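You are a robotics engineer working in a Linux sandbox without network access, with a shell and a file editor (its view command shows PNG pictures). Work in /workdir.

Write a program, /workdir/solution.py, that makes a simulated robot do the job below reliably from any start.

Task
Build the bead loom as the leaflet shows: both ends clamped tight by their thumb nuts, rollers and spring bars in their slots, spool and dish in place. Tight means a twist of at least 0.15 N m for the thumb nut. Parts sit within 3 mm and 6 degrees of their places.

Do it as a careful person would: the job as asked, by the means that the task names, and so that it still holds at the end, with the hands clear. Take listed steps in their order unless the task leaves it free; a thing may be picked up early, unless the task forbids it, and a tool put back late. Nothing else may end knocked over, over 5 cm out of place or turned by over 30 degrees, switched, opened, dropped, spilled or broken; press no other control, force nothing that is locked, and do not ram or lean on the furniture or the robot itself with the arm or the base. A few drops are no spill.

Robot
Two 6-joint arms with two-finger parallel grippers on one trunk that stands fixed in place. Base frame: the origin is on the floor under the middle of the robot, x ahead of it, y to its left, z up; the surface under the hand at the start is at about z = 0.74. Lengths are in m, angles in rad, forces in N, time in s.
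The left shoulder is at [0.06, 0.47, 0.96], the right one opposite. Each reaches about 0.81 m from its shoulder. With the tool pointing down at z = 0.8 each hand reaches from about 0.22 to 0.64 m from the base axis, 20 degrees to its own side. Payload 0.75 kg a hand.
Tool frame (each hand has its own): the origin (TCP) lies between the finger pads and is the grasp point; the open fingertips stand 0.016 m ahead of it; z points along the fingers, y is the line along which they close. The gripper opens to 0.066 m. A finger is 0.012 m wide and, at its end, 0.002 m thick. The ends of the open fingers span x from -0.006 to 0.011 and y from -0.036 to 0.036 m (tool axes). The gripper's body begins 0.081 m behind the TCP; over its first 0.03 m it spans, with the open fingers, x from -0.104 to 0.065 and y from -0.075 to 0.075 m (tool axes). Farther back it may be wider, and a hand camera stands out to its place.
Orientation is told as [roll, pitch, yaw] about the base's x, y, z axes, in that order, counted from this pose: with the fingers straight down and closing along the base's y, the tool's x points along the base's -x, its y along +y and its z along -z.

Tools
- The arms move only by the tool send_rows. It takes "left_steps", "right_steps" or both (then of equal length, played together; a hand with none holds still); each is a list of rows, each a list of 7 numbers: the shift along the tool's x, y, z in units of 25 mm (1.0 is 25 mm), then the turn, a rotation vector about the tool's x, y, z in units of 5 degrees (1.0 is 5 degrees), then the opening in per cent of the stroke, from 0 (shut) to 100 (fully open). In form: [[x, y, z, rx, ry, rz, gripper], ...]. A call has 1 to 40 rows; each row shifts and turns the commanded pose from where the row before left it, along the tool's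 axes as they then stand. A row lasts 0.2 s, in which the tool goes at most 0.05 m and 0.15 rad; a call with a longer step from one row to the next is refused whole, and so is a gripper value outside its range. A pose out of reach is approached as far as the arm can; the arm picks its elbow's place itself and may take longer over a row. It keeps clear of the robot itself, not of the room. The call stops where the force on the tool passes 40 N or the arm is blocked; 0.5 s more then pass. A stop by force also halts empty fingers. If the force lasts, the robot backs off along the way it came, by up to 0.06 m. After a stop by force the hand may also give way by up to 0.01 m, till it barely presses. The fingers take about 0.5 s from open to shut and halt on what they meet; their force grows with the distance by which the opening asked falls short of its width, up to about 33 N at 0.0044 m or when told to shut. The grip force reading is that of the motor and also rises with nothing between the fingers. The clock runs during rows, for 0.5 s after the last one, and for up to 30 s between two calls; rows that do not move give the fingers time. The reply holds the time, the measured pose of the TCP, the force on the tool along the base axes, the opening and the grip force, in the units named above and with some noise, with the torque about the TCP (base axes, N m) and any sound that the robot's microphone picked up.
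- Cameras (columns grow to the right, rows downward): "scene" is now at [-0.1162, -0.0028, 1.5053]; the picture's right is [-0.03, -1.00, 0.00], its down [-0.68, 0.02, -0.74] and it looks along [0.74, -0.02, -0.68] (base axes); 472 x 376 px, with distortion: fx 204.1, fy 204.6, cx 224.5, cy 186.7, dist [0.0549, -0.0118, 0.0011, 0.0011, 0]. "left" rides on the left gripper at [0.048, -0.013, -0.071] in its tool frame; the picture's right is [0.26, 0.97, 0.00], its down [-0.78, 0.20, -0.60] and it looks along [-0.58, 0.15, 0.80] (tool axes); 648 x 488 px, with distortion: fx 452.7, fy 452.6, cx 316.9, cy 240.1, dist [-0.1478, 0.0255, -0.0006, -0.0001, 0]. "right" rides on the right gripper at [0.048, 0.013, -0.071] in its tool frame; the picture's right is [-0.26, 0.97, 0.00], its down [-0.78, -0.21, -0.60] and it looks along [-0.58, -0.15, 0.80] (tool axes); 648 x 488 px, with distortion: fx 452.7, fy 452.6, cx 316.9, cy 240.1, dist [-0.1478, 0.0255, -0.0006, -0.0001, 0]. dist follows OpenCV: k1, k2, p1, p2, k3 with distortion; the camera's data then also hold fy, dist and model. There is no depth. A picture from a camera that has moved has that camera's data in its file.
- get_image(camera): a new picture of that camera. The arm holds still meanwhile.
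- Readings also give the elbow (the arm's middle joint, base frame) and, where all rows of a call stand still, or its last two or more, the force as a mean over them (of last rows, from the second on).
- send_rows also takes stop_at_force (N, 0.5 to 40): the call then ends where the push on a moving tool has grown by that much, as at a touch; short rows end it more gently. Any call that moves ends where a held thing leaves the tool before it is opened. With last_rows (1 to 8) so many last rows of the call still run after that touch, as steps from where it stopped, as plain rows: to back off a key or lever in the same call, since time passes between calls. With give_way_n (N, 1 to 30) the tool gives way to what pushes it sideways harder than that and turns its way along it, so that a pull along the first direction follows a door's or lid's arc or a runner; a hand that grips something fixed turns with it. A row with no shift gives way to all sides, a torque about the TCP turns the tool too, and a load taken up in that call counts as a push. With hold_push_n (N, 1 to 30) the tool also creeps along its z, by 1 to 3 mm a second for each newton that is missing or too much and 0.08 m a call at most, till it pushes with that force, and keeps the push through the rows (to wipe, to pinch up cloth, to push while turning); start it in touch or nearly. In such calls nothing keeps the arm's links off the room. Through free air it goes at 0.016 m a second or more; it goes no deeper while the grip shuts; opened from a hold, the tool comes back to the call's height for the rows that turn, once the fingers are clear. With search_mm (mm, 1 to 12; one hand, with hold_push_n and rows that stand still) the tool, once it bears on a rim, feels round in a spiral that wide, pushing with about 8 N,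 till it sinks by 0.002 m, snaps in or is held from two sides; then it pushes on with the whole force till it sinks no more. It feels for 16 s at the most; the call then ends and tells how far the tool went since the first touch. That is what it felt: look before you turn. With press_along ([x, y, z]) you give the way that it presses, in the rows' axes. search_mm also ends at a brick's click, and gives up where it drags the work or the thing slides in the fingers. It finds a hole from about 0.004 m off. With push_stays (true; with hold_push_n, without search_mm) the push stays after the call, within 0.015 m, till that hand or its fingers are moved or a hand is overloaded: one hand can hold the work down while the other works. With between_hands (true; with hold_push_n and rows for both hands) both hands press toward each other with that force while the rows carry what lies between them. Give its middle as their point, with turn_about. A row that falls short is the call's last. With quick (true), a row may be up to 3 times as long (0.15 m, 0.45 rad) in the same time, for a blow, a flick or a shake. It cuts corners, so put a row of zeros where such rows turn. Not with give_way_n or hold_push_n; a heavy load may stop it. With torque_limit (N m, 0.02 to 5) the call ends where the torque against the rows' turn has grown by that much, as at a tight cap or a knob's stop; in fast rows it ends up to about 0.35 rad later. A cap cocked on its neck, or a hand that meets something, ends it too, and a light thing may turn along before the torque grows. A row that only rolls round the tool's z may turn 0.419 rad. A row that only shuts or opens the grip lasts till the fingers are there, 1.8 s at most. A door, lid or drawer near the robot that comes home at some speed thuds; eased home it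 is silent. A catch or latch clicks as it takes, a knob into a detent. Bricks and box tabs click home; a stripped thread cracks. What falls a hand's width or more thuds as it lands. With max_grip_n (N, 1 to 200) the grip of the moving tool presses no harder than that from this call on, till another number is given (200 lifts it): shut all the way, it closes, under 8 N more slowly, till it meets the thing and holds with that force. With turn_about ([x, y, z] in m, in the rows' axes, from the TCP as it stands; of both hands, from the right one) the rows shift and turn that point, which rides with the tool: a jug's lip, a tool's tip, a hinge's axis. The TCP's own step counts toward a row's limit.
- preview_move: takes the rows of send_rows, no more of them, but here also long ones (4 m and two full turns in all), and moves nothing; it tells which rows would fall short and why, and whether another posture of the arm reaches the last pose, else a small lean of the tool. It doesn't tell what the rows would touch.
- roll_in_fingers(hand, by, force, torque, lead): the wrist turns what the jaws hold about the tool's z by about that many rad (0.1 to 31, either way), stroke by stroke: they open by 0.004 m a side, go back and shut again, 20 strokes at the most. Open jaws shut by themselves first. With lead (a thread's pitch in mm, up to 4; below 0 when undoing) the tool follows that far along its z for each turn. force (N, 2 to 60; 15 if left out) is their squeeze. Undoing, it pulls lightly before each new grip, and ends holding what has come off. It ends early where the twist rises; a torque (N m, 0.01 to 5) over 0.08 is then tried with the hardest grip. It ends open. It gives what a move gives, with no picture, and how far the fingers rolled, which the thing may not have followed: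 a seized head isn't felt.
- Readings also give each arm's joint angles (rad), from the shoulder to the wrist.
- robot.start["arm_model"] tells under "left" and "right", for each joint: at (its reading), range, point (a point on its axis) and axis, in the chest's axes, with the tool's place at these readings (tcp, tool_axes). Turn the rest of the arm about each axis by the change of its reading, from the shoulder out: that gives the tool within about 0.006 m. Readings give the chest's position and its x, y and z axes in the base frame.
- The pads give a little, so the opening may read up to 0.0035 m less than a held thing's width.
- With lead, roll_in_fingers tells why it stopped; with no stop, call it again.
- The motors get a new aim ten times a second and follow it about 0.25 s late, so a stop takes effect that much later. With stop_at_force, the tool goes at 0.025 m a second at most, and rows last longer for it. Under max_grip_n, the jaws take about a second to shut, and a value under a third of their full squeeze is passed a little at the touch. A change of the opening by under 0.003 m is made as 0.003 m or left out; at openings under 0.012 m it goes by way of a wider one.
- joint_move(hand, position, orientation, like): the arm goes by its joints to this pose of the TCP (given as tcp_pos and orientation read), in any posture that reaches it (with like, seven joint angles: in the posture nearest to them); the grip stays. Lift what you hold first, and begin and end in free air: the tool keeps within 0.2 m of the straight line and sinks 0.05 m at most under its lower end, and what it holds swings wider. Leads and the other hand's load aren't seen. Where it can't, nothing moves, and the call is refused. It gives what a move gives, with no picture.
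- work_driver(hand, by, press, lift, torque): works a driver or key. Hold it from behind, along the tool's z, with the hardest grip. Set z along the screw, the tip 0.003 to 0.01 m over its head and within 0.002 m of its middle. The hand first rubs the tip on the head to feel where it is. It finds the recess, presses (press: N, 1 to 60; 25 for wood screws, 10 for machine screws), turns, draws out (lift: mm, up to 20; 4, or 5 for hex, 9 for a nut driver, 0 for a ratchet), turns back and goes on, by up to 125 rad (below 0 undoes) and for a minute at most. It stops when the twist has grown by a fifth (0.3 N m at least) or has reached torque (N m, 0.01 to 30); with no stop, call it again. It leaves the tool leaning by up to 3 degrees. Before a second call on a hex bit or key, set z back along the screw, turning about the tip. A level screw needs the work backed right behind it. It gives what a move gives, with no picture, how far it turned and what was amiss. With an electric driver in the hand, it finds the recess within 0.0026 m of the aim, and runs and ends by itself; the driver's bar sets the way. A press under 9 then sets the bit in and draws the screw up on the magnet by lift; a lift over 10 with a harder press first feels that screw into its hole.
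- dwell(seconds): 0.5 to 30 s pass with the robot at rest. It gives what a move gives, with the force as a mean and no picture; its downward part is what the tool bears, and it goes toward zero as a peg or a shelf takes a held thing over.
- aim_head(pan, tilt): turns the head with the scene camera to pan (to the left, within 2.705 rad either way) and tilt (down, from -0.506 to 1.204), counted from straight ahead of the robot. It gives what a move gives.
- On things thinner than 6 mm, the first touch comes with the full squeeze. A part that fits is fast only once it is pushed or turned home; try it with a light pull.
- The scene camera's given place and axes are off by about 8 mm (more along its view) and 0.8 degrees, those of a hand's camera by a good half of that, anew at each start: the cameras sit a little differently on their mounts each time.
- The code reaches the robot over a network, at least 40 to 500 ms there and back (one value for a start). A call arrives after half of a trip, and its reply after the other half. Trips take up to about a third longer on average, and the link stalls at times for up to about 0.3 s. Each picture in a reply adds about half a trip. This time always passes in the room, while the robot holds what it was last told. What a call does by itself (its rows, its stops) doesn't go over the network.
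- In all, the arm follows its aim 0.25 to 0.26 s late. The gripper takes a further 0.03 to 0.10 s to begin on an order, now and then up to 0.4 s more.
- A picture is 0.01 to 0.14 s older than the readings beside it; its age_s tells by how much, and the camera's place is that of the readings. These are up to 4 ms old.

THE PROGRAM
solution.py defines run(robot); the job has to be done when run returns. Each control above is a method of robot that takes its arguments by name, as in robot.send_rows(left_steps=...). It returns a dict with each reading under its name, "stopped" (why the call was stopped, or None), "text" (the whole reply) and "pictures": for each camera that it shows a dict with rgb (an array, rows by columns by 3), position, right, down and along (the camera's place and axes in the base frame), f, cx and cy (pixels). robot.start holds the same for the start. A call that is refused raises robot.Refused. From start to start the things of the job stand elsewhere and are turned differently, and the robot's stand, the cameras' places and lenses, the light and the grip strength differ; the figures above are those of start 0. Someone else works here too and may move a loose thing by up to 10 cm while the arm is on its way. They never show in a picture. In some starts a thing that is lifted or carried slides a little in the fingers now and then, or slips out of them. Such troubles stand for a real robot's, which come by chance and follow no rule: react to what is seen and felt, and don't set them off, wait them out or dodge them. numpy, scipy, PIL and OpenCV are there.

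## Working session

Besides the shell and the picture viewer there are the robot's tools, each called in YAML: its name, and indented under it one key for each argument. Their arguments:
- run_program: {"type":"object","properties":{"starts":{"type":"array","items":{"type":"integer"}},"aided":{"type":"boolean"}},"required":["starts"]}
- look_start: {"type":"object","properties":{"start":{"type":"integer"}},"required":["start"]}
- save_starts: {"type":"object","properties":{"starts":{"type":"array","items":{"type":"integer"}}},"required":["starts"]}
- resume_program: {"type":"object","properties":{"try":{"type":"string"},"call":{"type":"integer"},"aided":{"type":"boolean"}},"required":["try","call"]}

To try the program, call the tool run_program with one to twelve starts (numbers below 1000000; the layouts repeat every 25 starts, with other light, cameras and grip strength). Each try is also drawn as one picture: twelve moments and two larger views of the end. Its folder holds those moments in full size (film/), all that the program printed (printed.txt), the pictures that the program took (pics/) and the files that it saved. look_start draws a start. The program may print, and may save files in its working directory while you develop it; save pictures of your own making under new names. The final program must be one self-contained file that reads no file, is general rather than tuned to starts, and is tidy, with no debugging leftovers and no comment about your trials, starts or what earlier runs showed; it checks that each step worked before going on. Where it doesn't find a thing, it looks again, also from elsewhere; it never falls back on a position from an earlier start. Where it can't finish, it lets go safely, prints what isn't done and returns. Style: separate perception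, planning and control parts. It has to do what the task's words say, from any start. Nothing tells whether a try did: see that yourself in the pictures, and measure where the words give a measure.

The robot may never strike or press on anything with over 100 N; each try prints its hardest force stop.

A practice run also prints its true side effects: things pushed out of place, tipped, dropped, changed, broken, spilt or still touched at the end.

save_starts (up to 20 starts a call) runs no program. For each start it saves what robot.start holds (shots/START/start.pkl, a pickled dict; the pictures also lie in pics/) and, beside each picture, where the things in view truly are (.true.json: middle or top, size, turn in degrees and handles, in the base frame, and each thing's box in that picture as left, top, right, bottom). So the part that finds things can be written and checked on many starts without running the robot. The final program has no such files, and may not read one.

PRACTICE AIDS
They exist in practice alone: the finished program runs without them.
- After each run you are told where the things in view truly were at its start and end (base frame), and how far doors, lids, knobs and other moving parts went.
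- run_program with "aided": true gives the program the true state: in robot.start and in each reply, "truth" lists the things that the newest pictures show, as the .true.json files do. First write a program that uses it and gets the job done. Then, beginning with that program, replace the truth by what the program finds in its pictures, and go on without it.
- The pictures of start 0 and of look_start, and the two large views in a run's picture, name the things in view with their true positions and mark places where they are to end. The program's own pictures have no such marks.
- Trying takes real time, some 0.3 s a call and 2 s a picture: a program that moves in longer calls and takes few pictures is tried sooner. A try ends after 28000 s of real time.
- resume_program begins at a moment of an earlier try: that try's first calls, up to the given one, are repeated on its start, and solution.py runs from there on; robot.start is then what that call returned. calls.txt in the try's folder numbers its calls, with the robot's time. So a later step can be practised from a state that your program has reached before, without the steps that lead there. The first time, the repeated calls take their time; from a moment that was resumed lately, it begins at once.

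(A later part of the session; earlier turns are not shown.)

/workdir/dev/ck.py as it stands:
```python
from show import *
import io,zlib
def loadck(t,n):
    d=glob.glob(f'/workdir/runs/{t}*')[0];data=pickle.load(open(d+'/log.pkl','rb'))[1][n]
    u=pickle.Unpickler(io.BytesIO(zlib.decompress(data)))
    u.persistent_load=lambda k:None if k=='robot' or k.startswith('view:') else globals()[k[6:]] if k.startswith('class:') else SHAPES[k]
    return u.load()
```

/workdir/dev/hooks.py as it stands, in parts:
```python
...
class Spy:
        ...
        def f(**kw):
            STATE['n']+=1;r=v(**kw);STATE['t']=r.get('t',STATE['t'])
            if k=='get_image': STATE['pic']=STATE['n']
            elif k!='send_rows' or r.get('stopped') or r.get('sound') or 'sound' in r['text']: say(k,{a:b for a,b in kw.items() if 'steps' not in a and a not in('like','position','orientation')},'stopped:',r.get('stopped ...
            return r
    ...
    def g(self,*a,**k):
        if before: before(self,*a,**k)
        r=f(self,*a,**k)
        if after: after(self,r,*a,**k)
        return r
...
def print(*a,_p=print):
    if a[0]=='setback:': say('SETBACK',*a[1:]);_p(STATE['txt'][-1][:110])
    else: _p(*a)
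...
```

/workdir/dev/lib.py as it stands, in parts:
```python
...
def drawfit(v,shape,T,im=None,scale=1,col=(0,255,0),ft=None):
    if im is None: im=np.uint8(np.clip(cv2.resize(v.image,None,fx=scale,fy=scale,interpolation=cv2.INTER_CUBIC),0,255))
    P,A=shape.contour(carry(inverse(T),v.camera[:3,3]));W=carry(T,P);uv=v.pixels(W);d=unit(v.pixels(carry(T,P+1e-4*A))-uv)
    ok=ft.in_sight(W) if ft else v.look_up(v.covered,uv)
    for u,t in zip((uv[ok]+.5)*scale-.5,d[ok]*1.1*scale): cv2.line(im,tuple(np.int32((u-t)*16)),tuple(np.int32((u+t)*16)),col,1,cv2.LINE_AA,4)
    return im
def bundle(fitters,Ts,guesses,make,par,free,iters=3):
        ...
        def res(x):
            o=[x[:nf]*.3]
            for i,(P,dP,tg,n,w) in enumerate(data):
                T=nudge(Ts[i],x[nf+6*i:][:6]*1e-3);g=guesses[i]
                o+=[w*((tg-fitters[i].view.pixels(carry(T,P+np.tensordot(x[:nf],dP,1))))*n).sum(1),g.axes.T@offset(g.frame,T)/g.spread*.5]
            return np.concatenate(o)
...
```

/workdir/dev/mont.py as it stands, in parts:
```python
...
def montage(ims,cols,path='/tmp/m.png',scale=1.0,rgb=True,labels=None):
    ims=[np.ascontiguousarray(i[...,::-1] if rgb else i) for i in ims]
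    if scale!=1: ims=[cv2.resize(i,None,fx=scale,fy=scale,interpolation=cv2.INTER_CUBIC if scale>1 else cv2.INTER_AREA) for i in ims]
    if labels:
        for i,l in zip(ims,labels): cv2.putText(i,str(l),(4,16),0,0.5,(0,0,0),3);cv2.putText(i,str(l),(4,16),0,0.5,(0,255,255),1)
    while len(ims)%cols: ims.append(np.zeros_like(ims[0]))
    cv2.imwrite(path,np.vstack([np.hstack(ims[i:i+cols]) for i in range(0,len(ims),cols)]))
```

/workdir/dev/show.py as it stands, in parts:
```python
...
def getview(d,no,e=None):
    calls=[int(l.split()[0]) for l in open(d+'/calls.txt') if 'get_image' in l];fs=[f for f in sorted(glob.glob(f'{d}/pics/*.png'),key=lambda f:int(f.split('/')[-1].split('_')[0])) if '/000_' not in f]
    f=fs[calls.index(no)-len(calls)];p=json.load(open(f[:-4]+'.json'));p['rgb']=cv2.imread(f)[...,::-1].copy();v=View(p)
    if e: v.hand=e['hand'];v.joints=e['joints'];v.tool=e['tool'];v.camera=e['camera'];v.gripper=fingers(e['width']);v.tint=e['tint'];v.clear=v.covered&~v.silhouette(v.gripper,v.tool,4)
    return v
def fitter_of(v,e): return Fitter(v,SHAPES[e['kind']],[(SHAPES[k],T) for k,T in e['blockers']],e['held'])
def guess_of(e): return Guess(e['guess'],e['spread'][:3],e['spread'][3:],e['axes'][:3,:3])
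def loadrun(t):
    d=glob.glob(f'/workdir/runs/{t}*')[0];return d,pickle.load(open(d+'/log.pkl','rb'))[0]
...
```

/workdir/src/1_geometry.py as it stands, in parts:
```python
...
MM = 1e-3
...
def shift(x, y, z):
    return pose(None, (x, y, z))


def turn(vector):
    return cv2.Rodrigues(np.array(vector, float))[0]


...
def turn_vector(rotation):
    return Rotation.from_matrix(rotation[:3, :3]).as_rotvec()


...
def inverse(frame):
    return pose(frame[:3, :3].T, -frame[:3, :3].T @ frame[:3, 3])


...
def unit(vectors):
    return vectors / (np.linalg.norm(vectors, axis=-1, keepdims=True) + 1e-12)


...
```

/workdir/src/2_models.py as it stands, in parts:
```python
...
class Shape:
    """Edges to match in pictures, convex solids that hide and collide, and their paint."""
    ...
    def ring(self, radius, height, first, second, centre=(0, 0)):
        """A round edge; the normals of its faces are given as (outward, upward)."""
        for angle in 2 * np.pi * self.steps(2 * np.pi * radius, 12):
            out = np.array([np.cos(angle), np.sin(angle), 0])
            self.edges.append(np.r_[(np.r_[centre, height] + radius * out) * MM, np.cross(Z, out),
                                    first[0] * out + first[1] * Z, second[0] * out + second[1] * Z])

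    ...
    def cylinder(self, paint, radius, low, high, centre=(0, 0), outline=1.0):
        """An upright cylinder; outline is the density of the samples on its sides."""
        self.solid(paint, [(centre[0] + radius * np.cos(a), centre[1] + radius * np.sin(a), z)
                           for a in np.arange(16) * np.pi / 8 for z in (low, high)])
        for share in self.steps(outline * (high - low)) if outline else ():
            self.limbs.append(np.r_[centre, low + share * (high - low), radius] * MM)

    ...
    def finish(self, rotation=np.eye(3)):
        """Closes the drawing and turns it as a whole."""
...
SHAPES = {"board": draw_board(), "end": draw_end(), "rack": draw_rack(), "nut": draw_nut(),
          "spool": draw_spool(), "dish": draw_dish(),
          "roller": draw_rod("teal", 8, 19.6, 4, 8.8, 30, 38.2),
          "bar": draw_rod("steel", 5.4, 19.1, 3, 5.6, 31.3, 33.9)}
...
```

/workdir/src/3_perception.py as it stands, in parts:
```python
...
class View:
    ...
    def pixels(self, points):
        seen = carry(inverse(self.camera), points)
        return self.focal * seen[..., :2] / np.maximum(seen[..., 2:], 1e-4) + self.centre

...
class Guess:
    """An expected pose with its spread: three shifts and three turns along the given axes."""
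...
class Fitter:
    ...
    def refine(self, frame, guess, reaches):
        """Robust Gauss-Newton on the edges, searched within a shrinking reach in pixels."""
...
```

View /tmp/m.png

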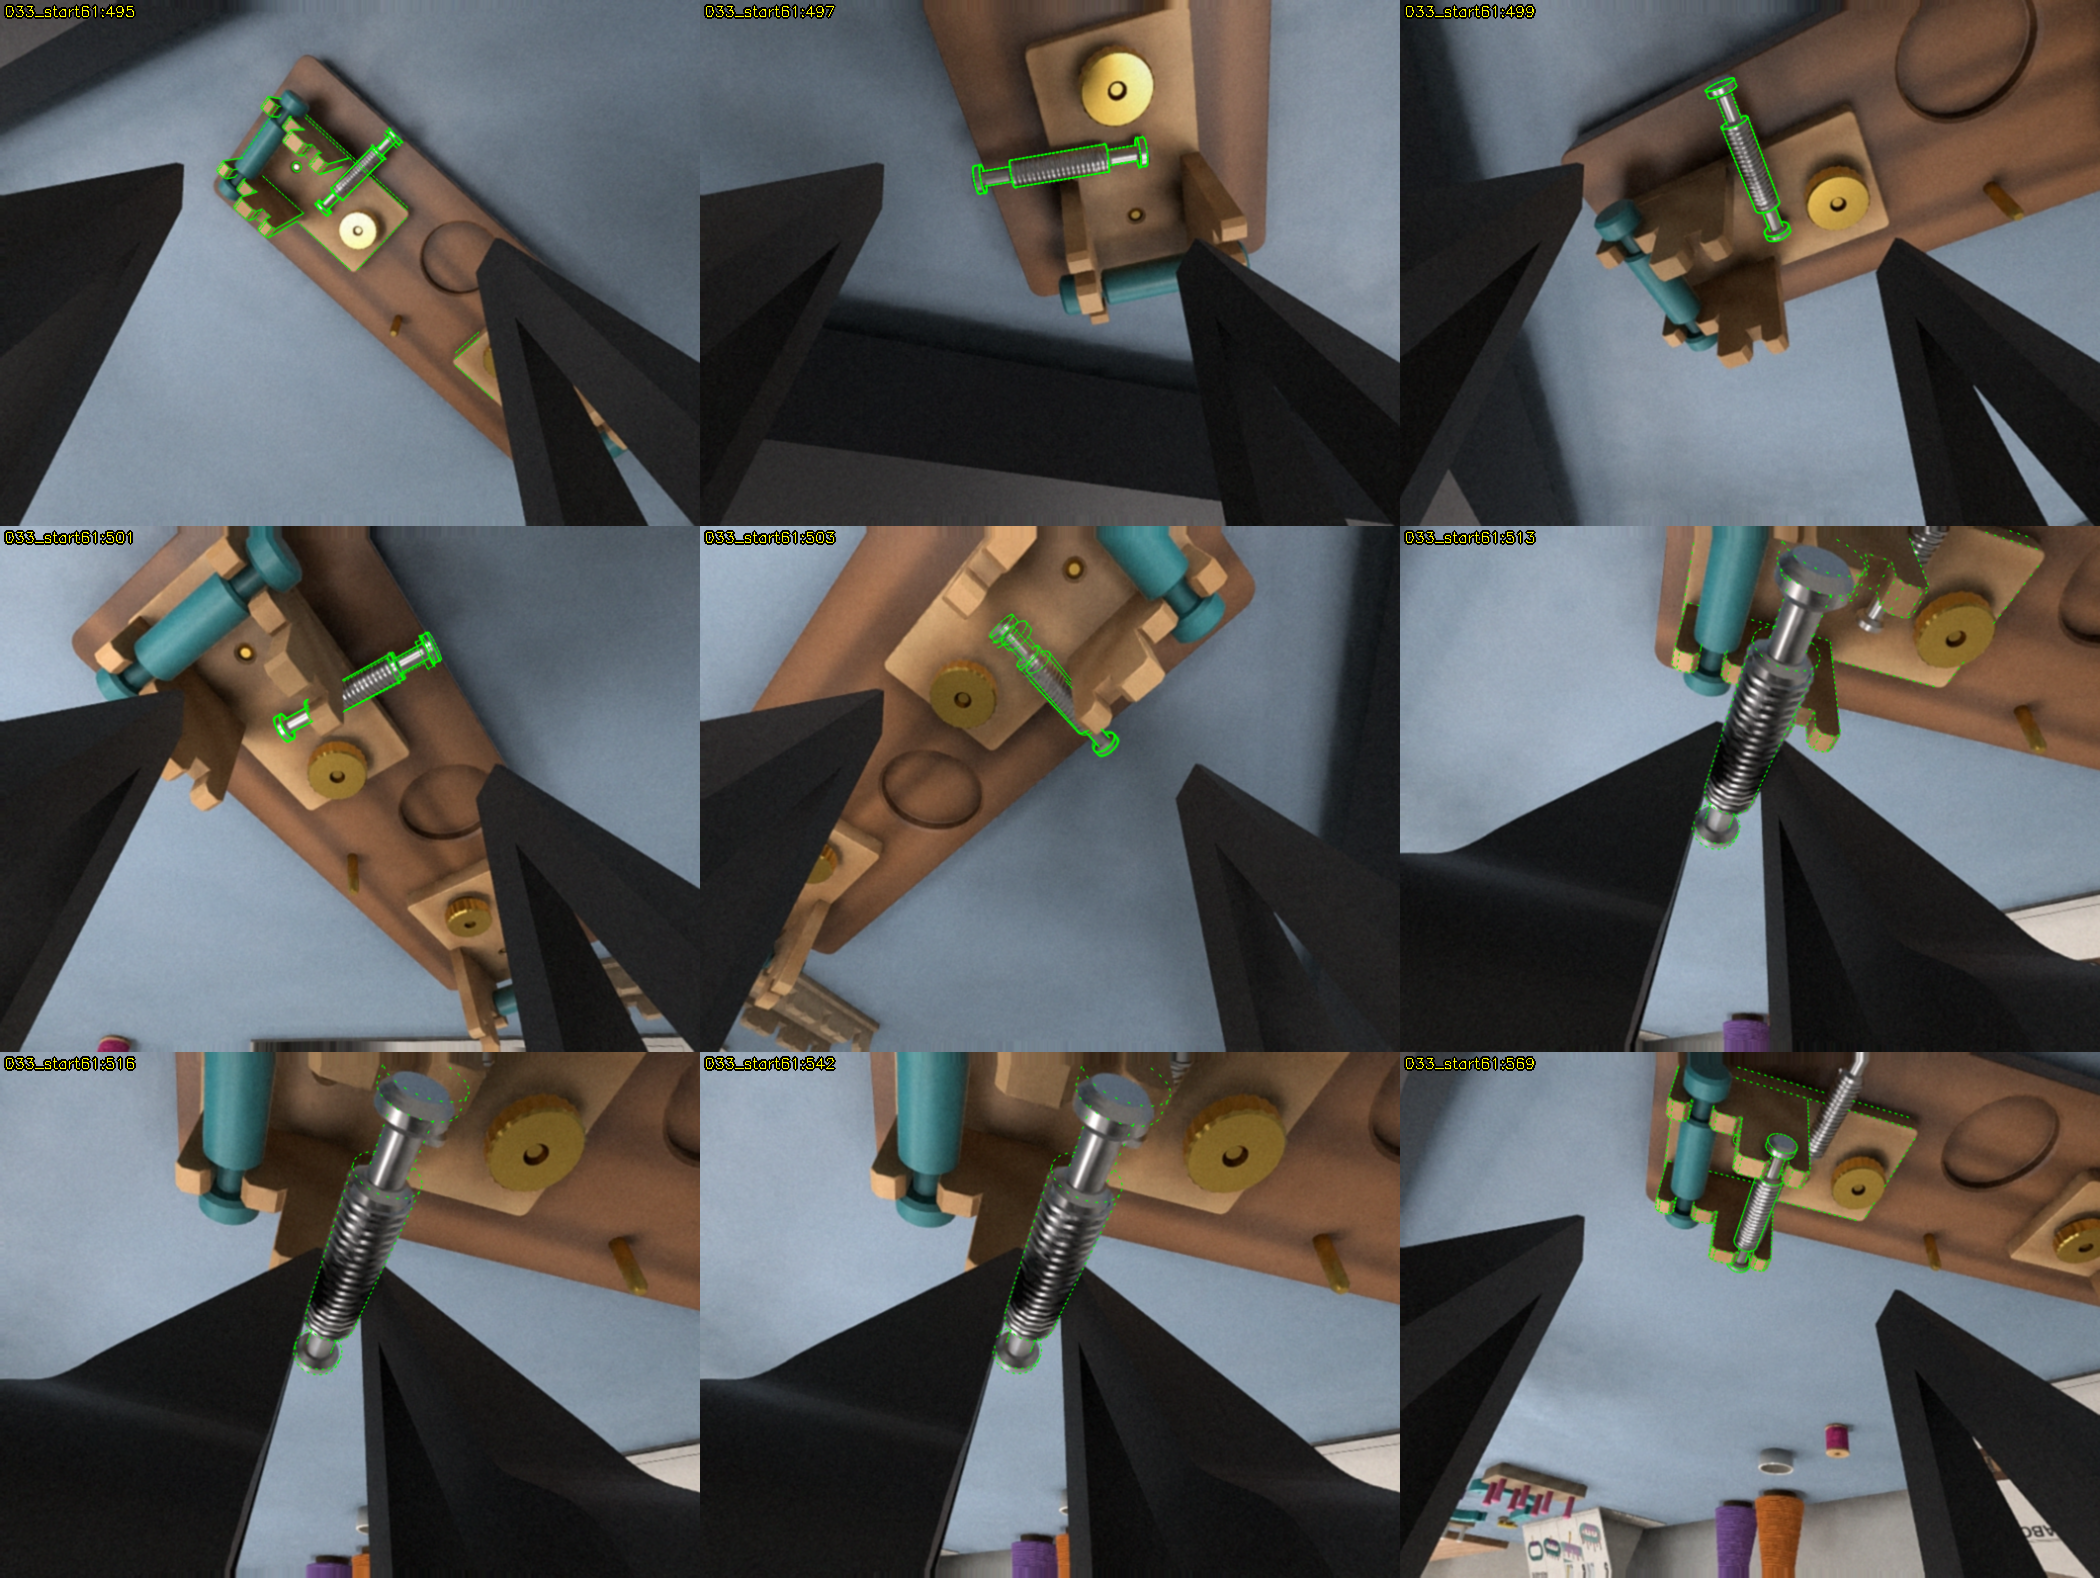

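```bash
cd /workdir; cat > dev/ins.py <<'EOF'
import sys,glob,collections
for d in sorted(sum((glob.glob('/workdir/runs/%s*'%a) for a in sys.argv[1:]),[])):
    out=[];cur=None
    for l in open(d+'/log.txt'):
        p=l.split()
        if len(p)<3: continue
        if p[2]=='INSERT': cur=[p[4].split('[')[0][:2],0];out.append(cur)
        elif p[2]=='go' and cur: cur[1]+=1
        elif p[2].isupper(): cur=None
    print(d.split('/')[-1],' '.join('%s%d'%tuple(c) for c in out))
EOF
python dev/ins.py 030 032 033; cd dev; cat drops.py; timeout 560 python an20.py bar,roller 2>&1 | cut -c1-200
```

```text
030_start23 en8 en4 en6 nu3 nu3 ro9 ro5 ba4 ba4 sp6 di6
030_start25 en8 en4 en21 nu3 nu3 ro7 ro7 ba6 ba4 sp8 di6
030_start26 en6 en14 nu4 nu3 ro5 ro7 ba3 ba4 sp7 di4
030_start27 en7 en4 en5 nu3 nu4 ro9 ro5 ba8 ba5 sp6 di4
030_start28 en6 en6 nu3 nu3 ro5 ro5 ba3 ba4 sp16 di9
030_start30 en6 en5 nu4 nu3 ro4 ro5 ba4 ba4 sp7 di3
030_start34 en5 en4 en6 nu4 nu4 ro6 ro6 ba4 ba5 sp9 di4
030_start49 en7 en5 nu3 nu4 nu3 nu3 nu3
032_start1 en6 en13 nu4 nu3 nu3 nu3 nu4 nu4 ro4 ro4 ba10 ba6 sp4 sp5 di4
032_start2 en6 en4 en6 nu4 nu4 nu4 nu4 ro5 ro5 ba4 ba5 sp5 sp6 di3
032_start3 en6 en8 nu4 nu4 nu4 nu4 ro5 ro11 ba4 ba5 sp5
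032_start5 en6 en4 en5 nu4 nu4 ro5 ro12 ba5 ba5 sp3 sp6 di4
032_start6 en7 en4 en5 nu4 nu3 nu4
032_start8 en6 en6 nu3 nu4 ro5 ro6 ba6 ba5 sp4 sp3 sp6 di8
033_start54 en5 en6 nu4 nu4 ro5 ro5 ba5 ba4 sp9 di4 di3
033_start57 en5 en6 nu3 nu4 ro12 ro11 ba6 ba3 sp6 di4
033_start60 en6 en4 en6 nu5 nu9 ro5 ro7 ba4 ba4 sp5 di5
033_start61 en20 en4 en7 nu4 nu6 ro8 ro5 ba21 ba22
033_start62 en6 en3 en6 nu3 nu4 ro5 ro4 ba3 ba4 sp8 di3
033_start64 en5 en6 nu3 nu3 ro4 ro5 ba3 ba4 sp23 di3
033_start65 en5 en8 nu3 nu4 ro4 ro5 ba13 ba25 sp8 di4
033_start66 en8 en3 en6 nu3 nu3 ro4 ro5 ba4 ba4 sp6 di3
033_start67 en6 en4 en9 nu3 nu6 ro4 ro5 ba5 ba4 sp15 di4
033_start68 en3 en5 en4 en6 nu3 nu4 ro5 ro3 ro5 ba4 ba4 sp6 di4
from ck import *
def drops(run='031'):
    for d in sorted(glob.glob(f'/workdir/runs/{run}_*')):
        t=d.split('/')[-1];L=pickle.load(open(d+'/log.pkl','rb'))[0]
        for e in L:
            if e['tag']=='drop' and e['truth'] and len(e['views'])==5: yield t,d,e
if __name__=='__main__':
    ims=[];lab=[]
    for t,d,e in drops():
        c=e['truth']['centre']
        if e['kind'] in RODS and c[2]>.752 or e['truth']['tilt'] not in(0,90,180):
            v=getview(d,e['views'][2]['no'],e['views'][2]);u=v.pixels(np.array(c)).astype(int)
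            im=np.pad(np.uint8(np.clip(v.image,0,255)),((200,200),(200,200),(0,0)))[u[1]+40:u[1]+360,u[0]+20:u[0]+380];ims.append(im);lab.append(f"{t[9:]} {e['kind']} {e['n']}")
    montage(ims,5,labels=lab)
0 bar 203 90 ['- other - Y other'] [-9.4  7.  -1.1] tilt 90 left cost 3.1 lean 15 -> seat up1 7+7+0s
0 roller 230 90 ['Y'] [-10.2   7.8  -0.6] tilt 90 left cost 1.5 lean 8 -> seat up1 2+8+1s
0 bar 257 90 ['- other Y other other'] [-11.2   9.3   1.9] tilt 90 left cost 0.5 lean 0 -> seat up1 9+8+0s
1 roller 148 92 ['Y'] [ 1.7 -2.2  0.5] tilt 91 left cost 0.9 lean 8 -> seat up1 2+8+1s
1 roller 175 90 ['Y other other'] [ 1.8 -2.  -0.8] tilt 89 left cost 1.3 lean 8 -> seat up1 6+8+1s
3 roller 149 92 ['', '', 'NOHINT'] [-4.   1.6  0.6] tilt 91 left cost 1.2 lean 8 -> seat up1 0+10+1s
5 bar 179 90 ['- Y -'] [ 4.3 -2.5 -0.2] tilt 90 no move 5+6+0s
5 roller 205 92 ['Y'] [ 5.6 -2.5 -2.1] tilt 90 left cost 0.8 lean 8 -> seat up1 2+7+0s
5 bar 231 89 ['other Y - -'] [ 6.  -1.7 -0.9] tilt 90 left cost 0.4 lean 0 -> seat up1 6+7+0s
6 roller 235 90 ['Y Y'] [-1.2 -2.5 -3.6] tilt 90 left cost 1.2 lean 8 -> seat up1 5+7+1s
6 bar 263 90 ['Y - - -'] [-2.1 -1.2 -0.6] tilt 90 no move 7+7+1s
6 bar 292 90 ['other Y - -'] [-2.4 -1.2 -0.2] tilt 90 left cost 2.1 lean 0 -> seat up1 6+6+0s
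7 roller 139 90 ['Y'] [-3.2 -1.5  0. ] tilt 90 left cost 1.3 lean 0 -> seat up1 1+6+1s
7 bar 169 90 ['other Y - - -'] [-3.1 -2.2 -0.6] tilt 90 left cost 2.7 lean 8 -> seat up1 8+6+0s
7 roller 195 92 ['Y other other'] [-2.2 -0.8 -1.7] tilt 90 left cost 0.8 lean 8 -> seat up1 4+7+0s
7 bar 221 90 ['Y - -'] [-3.5 -2.2 -2.1] tilt 90 left cost 2.6 lean 0 -> seat up1 5+7+1s
9 roller 204 90 ['Y Y Y'] [2.5 0.9 0.2] tilt 90 left cost 1.0 lean 8 -> seat up1 6+9+1s
9 bar 230 89 ['- Y'] [ 0.7  2.2 -1.1] tilt 90 left cost 0.5 lean 8 -> seat up1 3+8+0s
9 bar 256 90 ['- Y - other other'] [1.8 1.8 0.1] tilt 90 left cost 1.4 lean 8 -> seat up1 7+7+0s
```

```bash
cd /workdir/dev; cat > an22.py <<'EOF'
from show import *
kinds=sys.argv[1].split(',')
for t in sys.argv[2:]:
    d,L=loadrun(t);E={}
    for e in L:
        if e['tag']=='fit' and e['held'] and e['kind'] in kinds: E[e['no']]=e
    for no,e in E.items():
        v=getview(d,no,e);f=fitter_of(v,e);g=guess_of(e);res=[]
        for s in np.arange(-5,5.1,1.25):
            T=e['frame']@shift(s*MM,0,0);gg=Guess(T,g.spread[:3],g.spread[3:],g.axes[:3,:3]);m=f.refine(T,gg,(9,6,4,3,2,2));o=inverse(e['frame'])@m.frame
            res.append((m.merit,o[:3,3]*1e3,np.degrees(turn_vector(o))))
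        b=max(res,key=lambda r:r[0]);print(t[4:],no,e['kind'],'%.2f -> %.2f'%(e['merit'],b[0]),b[1].round(1),b[2].round(1),' '.join('%.1f:%.2f'%(r[1][0],r[0]) for r in res[::2]),flush=True)
EOF
timeout 550 python an22.py bar,roller 033_start61 033_start65 033_start57 033_start62
```

```text
start61 439 roller 0.50 -> 0.50 [ 0.  0. -0.] [ 0. -0. -0.] -4.6:0.24 -1.7:0.33 0.0:0.50 1.8:0.47 4.9:0.29
start61 442 roller 0.48 -> 0.48 [ 0. -0.  0.] [-0.  0.  0.] -5.4:0.25 -1.7:0.31 0.0:0.48 2.5:0.43 4.7:0.35
start61 465 roller 0.52 -> 0.52 [ 0.1  0.  -0.1] [ 0.  -0.1  0.1] -5.1:0.35 -1.9:0.40 0.1:0.52 2.9:0.44 5.0:0.44
start61 468 roller 0.47 -> 0.47 [ 0.  0. -0.] [ 0. -0.  0.] -4.8:0.34 -1.4:0.42 0.0:0.47 3.0:0.40 5.0:0.40
start61 513 bar 0.52 -> 0.60 [ 2.1  0.2 -1. ] [-0.   0.8  0.1] -6.8:0.44 -4.0:0.47 -1.8:0.56 2.8:0.55 4.6:0.40
start61 516 bar 0.49 -> 0.61 [ 1.7 -0.4  1. ] [0.  1.1 0.2] -6.0:0.47 -3.0:0.49 -0.1:0.49 1.7:0.61 3.6:0.53
start61 539 bar 0.58 -> 0.59 [ 1.   0.  -0.1] [0.  0.8 0.1] -5.2:0.51 -2.2:0.48 -0.2:0.56 2.7:0.55 4.3:0.50
start61 542 bar 0.56 -> 0.56 [ 0.  0. -0.] [-0.  -0.1 -0. ] -5.5:0.52 -3.0:0.48 0.0:0.56 2.5:0.52 3.9:0.41
start65 262 roller 0.60 -> 0.59 [ 0.   0.  -0.1] [ 0.  -0.1 -0. ] -5.0:0.33 -1.0:0.44 0.0:0.59 1.9:0.52 5.1:0.26
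start65 265 roller 0.59 -> 0.59 [-0.  -0.   0.1] [-0.   0.1  0. ] -5.0:0.31 -1.7:0.40 -0.0:0.58 1.8:0.51 5.6:0.24
start65 284 roller 0.67 -> 0.67 [ 0.  0. -0.] [-0. -0. -0.] -5.1:0.35 -0.8:0.47 0.0:0.67 2.0:0.58 5.2:0.28
start65 287 roller 0.67 -> 0.66 [ 0.  0. -0.] [-0. -0. -0.] -5.3:0.36 -1.3:0.44 0.0:0.66 2.1:0.53 5.3:0.26
start65 309 bar 0.58 -> 0.61 [ 1.2 -0.2  1.7] [0.  1.3 0.2] -6.5:0.49 -3.2:0.56 -0.7:0.59 1.2:0.61 4.2:0.49
start65 312 bar 0.60 -> 0.61 [-0.1 -0.   0.2] [-0.   0.1  0. ] -3.9:0.44 -3.7:0.47 0.0:0.59 2.4:0.52 4.7:0.46
start65 340 bar 0.54 -> 0.56 [-0.6 -0.1  0.9] [0.  0.7 0.2] -6.1:0.48 -2.6:0.49 -0.6:0.56 1.7:0.52 3.5:0.52
start65 343 bar 0.53 -> 0.56 [ 3.4  0.  -0. ] [ 0.   1.1 -0.2] -5.8:0.52 -2.6:0.47 0.5:0.54 2.5:0.54 4.5:0.52
start57 375 roller 0.52 -> 0.56 [ 1.2  0.2 -1.3] [-0.  -0.1  0.1] -4.5:0.28 -1.3:0.38 -0.1:0.52 1.9:0.48 5.0:0.37
start57 378 roller 0.49 -> 0.52 [ 0.2  0.1 -0.6] [ 0.  -1.  -0.1] -4.3:0.23 -1.6:0.40 0.2:0.52 1.5:0.46 4.9:0.24
start57 405 roller 0.61 -> 0.61 [ 0.  0. -0.] [-0. -0. -0.] -5.2:0.35 -0.9:0.41 0.0:0.61 2.0:0.56 5.7:0.27
start57 408 roller 0.61 -> 0.61 [ 1.   0.1 -0.5] [-0.   0.5  0.1] -5.6:0.38 -1.8:0.44 0.0:0.60 2.3:0.57 5.2:0.31
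start57 436 bar 0.53 -> 0.55 [-2.7 -0.1  1. ] [0.  1.7 0.5] -5.9:0.46 -2.7:0.55 -0.1:0.53 2.0:0.55 4.2:0.43
start57 439 bar 0.47 -> 0.52 [-0.9  0.1 -1.6] [ 0.1 -4.2 -0.6] -4.2:0.42 -1.9:0.40 0.0:0.50 2.6:0.51 5.0:0.36
start57 461 bar 0.66 -> 0.63 [ 0.1  0.  -0.1] [-0.  -0.1 -0. ] -5.9:0.53 -3.7:0.61 0.1:0.63 1.2:0.52 3.5:0.38
start57 464 bar 0.68 -> 0.67 [-0. -0.  0.] [-0.  0.  0.] -6.8:0.47 -3.7:0.55 -0.0:0.67 2.0:0.50 3.8:0.42
start62 392 roller 0.51 -> 0.56 [-0.7 -0.   0.2] [-0.  -0.5 -0.1] -4.9:0.37 -0.7:0.56 -0.0:0.51 1.2:0.49 4.0:0.47
start62 395 roller 0.52 -> 0.53 [-0.  -0.   0.1] [-0.  0.  0.] -4.3:0.36 -1.1:0.39 -0.0:0.53 2.0:0.48 4.6:0.45
start62 441 roller 0.48 -> 0.54 [ 1.5  0.  -0.1] [0.  1.7 0.2] -4.8:0.30 -1.2:0.35 0.1:0.47 1.3:0.49 4.3:0.44
start62 444 roller 0.51 -> 0.52 [ 0.  0. -0.] [ 0. -0.  0.] -5.7:0.34 -1.8:0.37 0.0:0.52 0.7:0.48 3.6:0.44
start62 464 bar 0.60 -> 0.62 [-0.1 -0.   0.1] [0.  0.1 0. ] -6.5:0.41 -3.1:0.49 -0.1:0.62 1.2:0.46 4.8:0.27
start62 467 bar 0.55 -> 0.61 [-0.6 -0.2  2.5] [0.  3.4 0.2] -5.4:0.40 -2.7:0.48 -0.0:0.56 1.2:0.47 3.8:0.36
start62 486 bar 0.57 -> 0.59 [-0.1 -0.   0.1] [0.  0.1 0. ] -5.7:0.37 -2.8:0.45 -0.1:0.59 2.1:0.48 3.6:0.39
start62 489 bar 0.54 -> 0.55 [ 0.1 -0.1  0.9] [0.  1.7 0.3] -5.2:0.42 -3.2:0.47 -0.0:0.55 2.4:0.46 3.8:0.35
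```

```bash
cd /workdir/dev; cat > an23.py <<'EOF'
from show import *
ims=[];lab=[]
for a in sys.argv[1:]:
    t,ns=a.split(':');d,L=loadrun(t)
    for no in map(int,ns.split(',')):
        e=[e for e in L if e['tag']=='fit' and e['no']==no and e['held']][-1];v=getview(d,no,e);sc=2
        im=drawfit(v,SHAPES[e['kind']],e['frame'],None,sc,ft=fitter_of(v,e));c=v.pixels(e['frame'][:3,3])*sc
        x=int(max(0,c[0]-170));ims.append(im[0:800,x:x+420]);lab.append(f'{t[4:]}:{no}')
montage(ims,5,labels=lab)
EOF
python an23.py 033_start61:516,542 033_start65:312,343 033_start57:439,464 033_start62:467,489,395 033_start57:378
```

```text
(no output)
```

View /tmp/m.png

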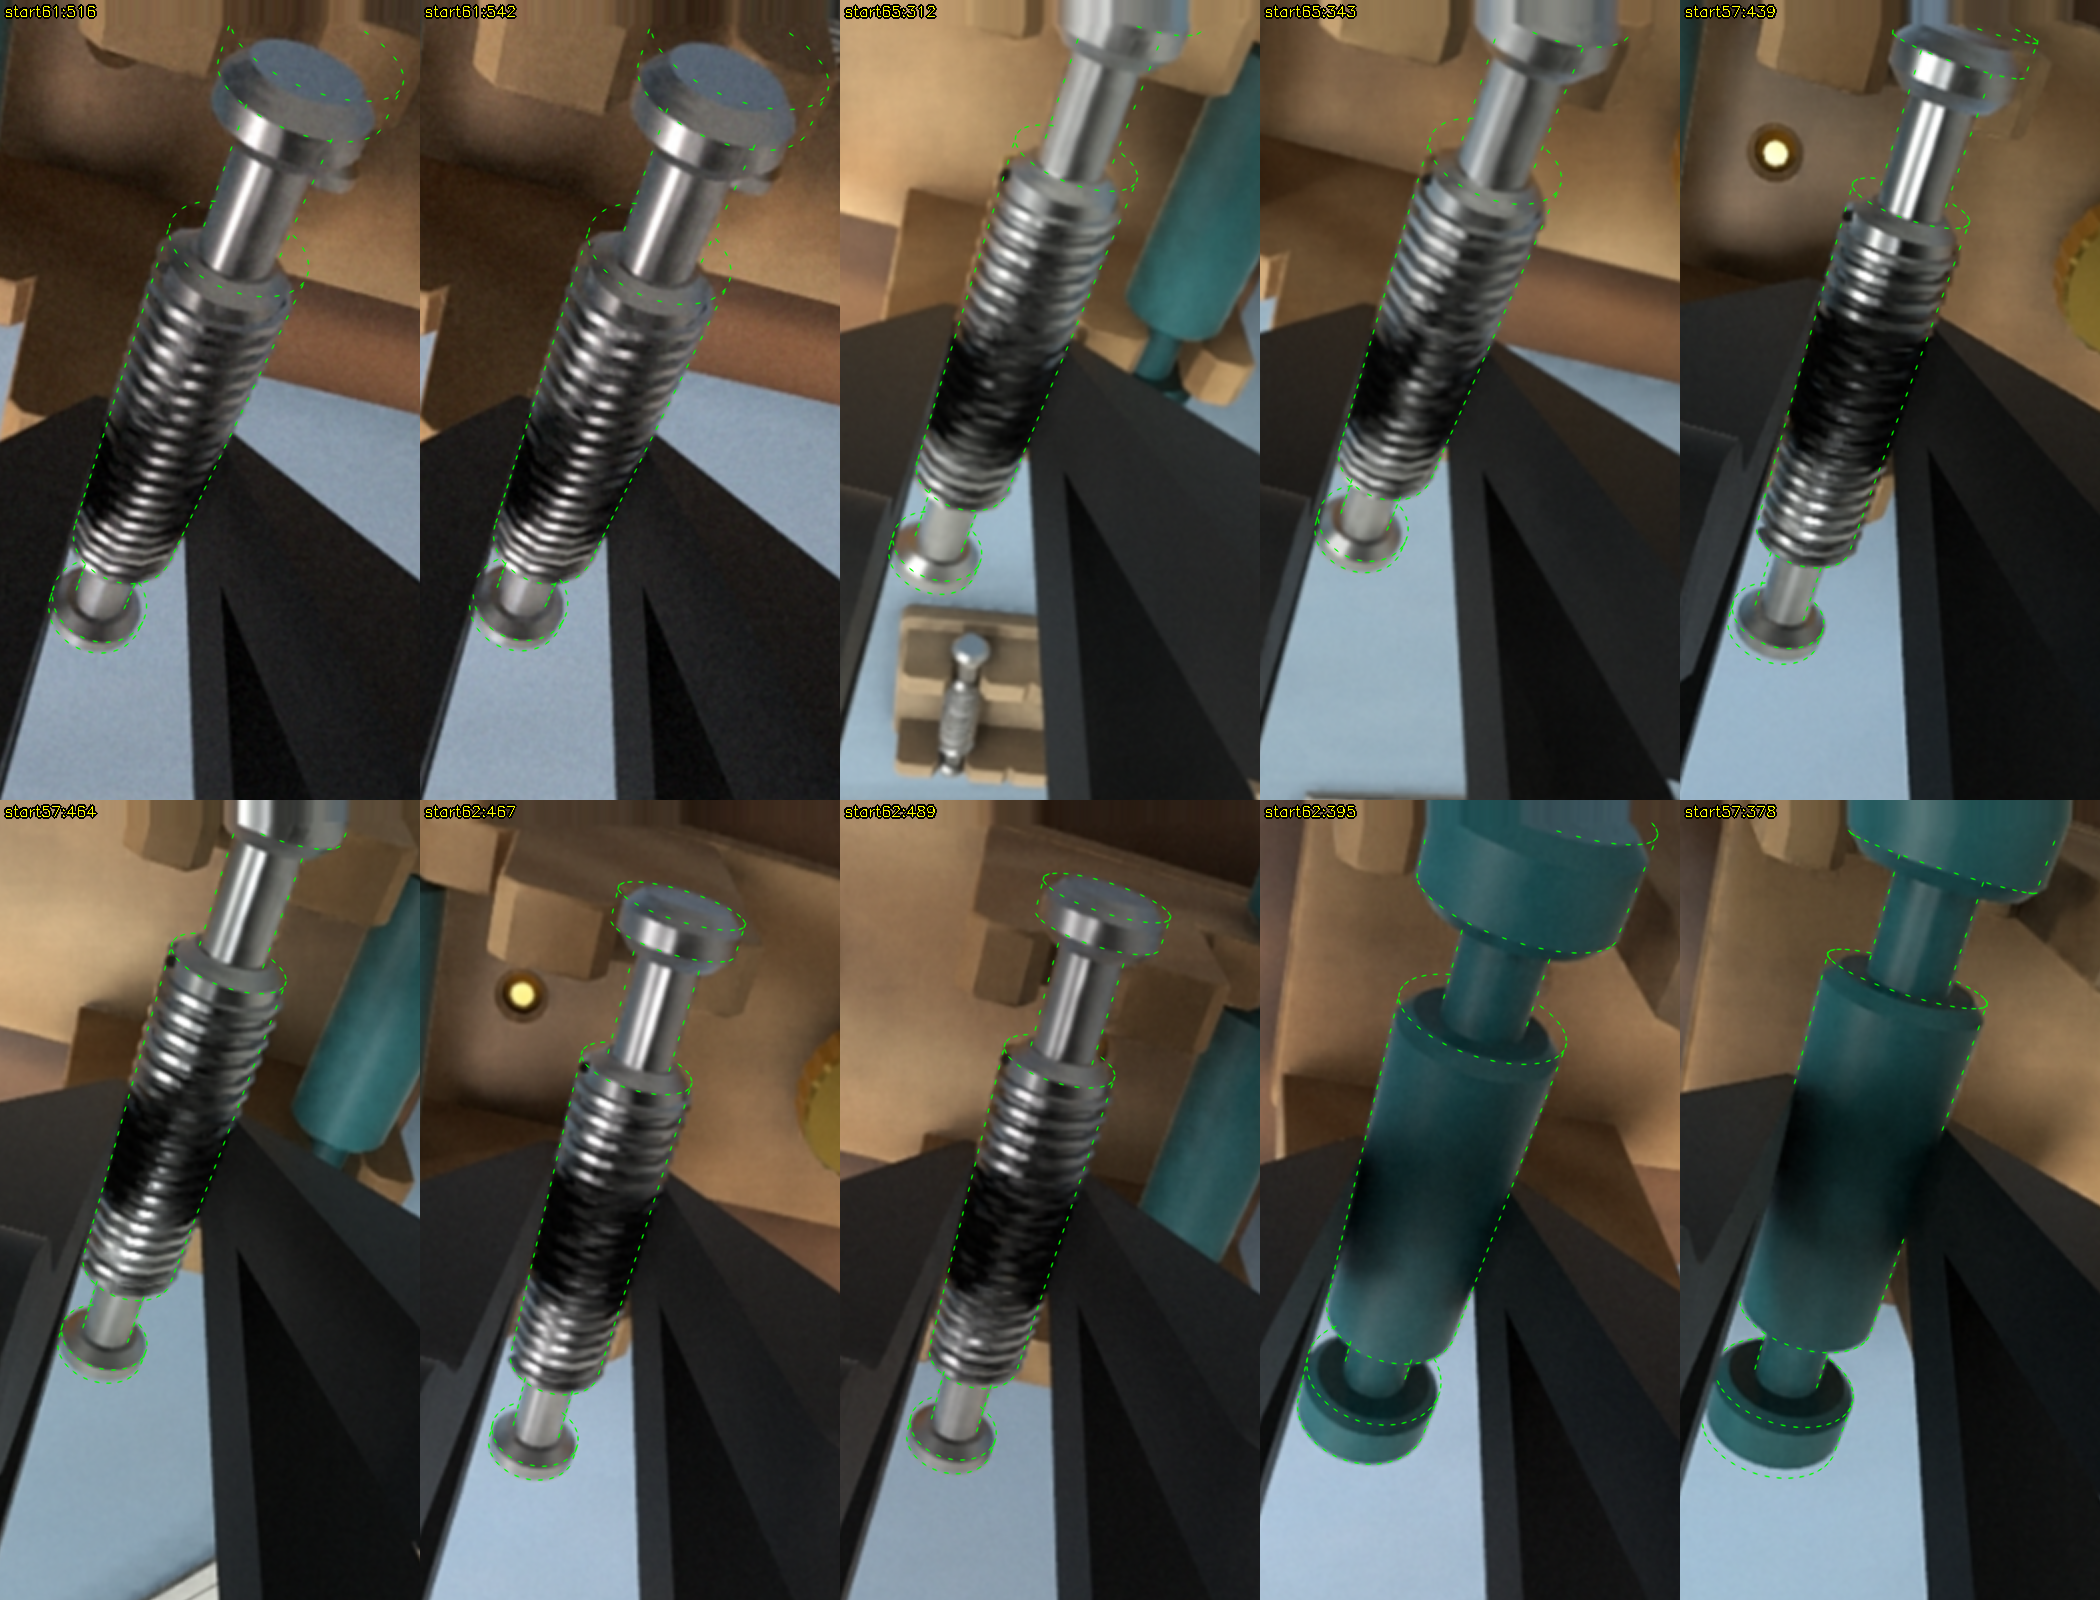

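```bash
cd /workdir/dev; cat > an24.py <<'EOF'
from show import *
def rod(paint,body,b0,b1,br,neck,k0,k0r,knob,k1,k2,k3,k3r):
    shape=Shape(1.5);shape.cylinder(paint,body,-b0,b0)
    prof=np.array([(body,0),(body,b0),(br,b1),(neck,b1),(neck,k0),(k0r,k0+1e-3),(knob,k1),(knob,k2),(k3r,k3),(0,k3)],float)
    if paint=='steel': prof=np.delete(prof,5,0)
    al=unit(np.diff(prof,axis=0));nr=al[:,::-1]*[1,-1]
    for side in(1,-1):
        shape.cylinder(paint,neck,side*b1,side*k0);shape.cylinder(paint,knob,side*k1,side*k2)
        for (r,z),a,b in zip(prof[1:],nr,nr[1:]):
            if r>neck: shape.ring(r,side*z,a*[1,side],b*[1,side])
    return shape.finish(turn(np.pi/2*Y))
PAR={'bar':dict(body=5.4,b0=18.3,b1=19.2,br=4.6,neck=3,k0=29.8,k0r=3,knob=5.5,k1=31.2,k2=33.2,k3=34.2,k3r=4.6),
 'roller':dict(body=8,b0=19,b1=19.9,br=7.1,neck=4,k0=29.6,k0r=8,knob=8.9,k1=30.4,k2=37.6,k3=38.5,k3r=8)}
if __name__=='__main__':
    kind=sys.argv[1];F=[];T=[];G=[]
    for t in['033_start62','033_start57','033_start60','033_start64','033_start66','033_start54','033_start67']:
        d,L=loadrun(t);E={}
        for e in L:
            if e['tag']=='fit' and e['kind']==kind and e['merit']>.5 and np.linalg.norm(e['frame'][:3,3]-e['camera'][:3,3])<.2: E[e['no']]=e
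        for no,e in list(E.items())[:8][1::2][:4]:
            v=getview(d,no,e);F.append(fitter_of(v,e));T.append(e['frame']);g=guess_of(e);G.append(Guess(e['frame'],g.spread[:3],g.spread[3:],g.axes[:3,:3]))
    print(len(F));paint='steel' if kind=='bar' else 'teal';par=PAR[kind]
    free=[k for k in par if not(kind=='bar' and k in('k0r','k0'))]
    par,T=bundle(F,T,G,lambda **p:rod(paint,**p),par,free,3)
    sh=rod(paint,**par);ims=[]
    for f,t in list(zip(F,T))[:10]:
        f.shape=sh;v=f.view;sc=2 if f.mask is v.covered else 4;im=drawfit(v,sh,t,None,sc,ft=f);c=(v.pixels(t[:3,3])*sc).astype(int);im=np.pad(im,((400,400),(400,400),(0,0)));ims.append(im[c[1]:c[1]+800,c[0]+190:c[0]+610])
    montage(ims,5,labels=list(range(10)));cv2.imwrite('/tmp/%s.png'%kind,cv2.imread('/tmp/m.png'))
EOF
(timeout 570 python an24.py bar > /tmp/a.txt 2>&1 & (sleep 5; timeout 560 python an24.py roller > /tmp/b.txt 2>&1); wait); cat /tmp/a.txt /tmp/b.txt
```

```text
22
{'body': 5.713, 'b0': 18.215, 'b1': 19.038, 'br': 5.003, 'neck': 2.972, 'k0': 29.8, 'k0r': 3.0, 'knob': 5.413, 'k1': 31.398, 'k2': 33.436, 'k3': 34.944, 'k3r': 3.912} med 0.33
15
{'body': 7.934, 'b0': 18.959, 'b1': 20.274, 'br': 6.51, 'neck': 3.998, 'k0': 29.896, 'k0r': 7.39, 'knob': 8.9, 'k1': 31.36, 'k2': 37.353, 'k3': 38.896, 'k3r': 7.422} med 0.17
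```

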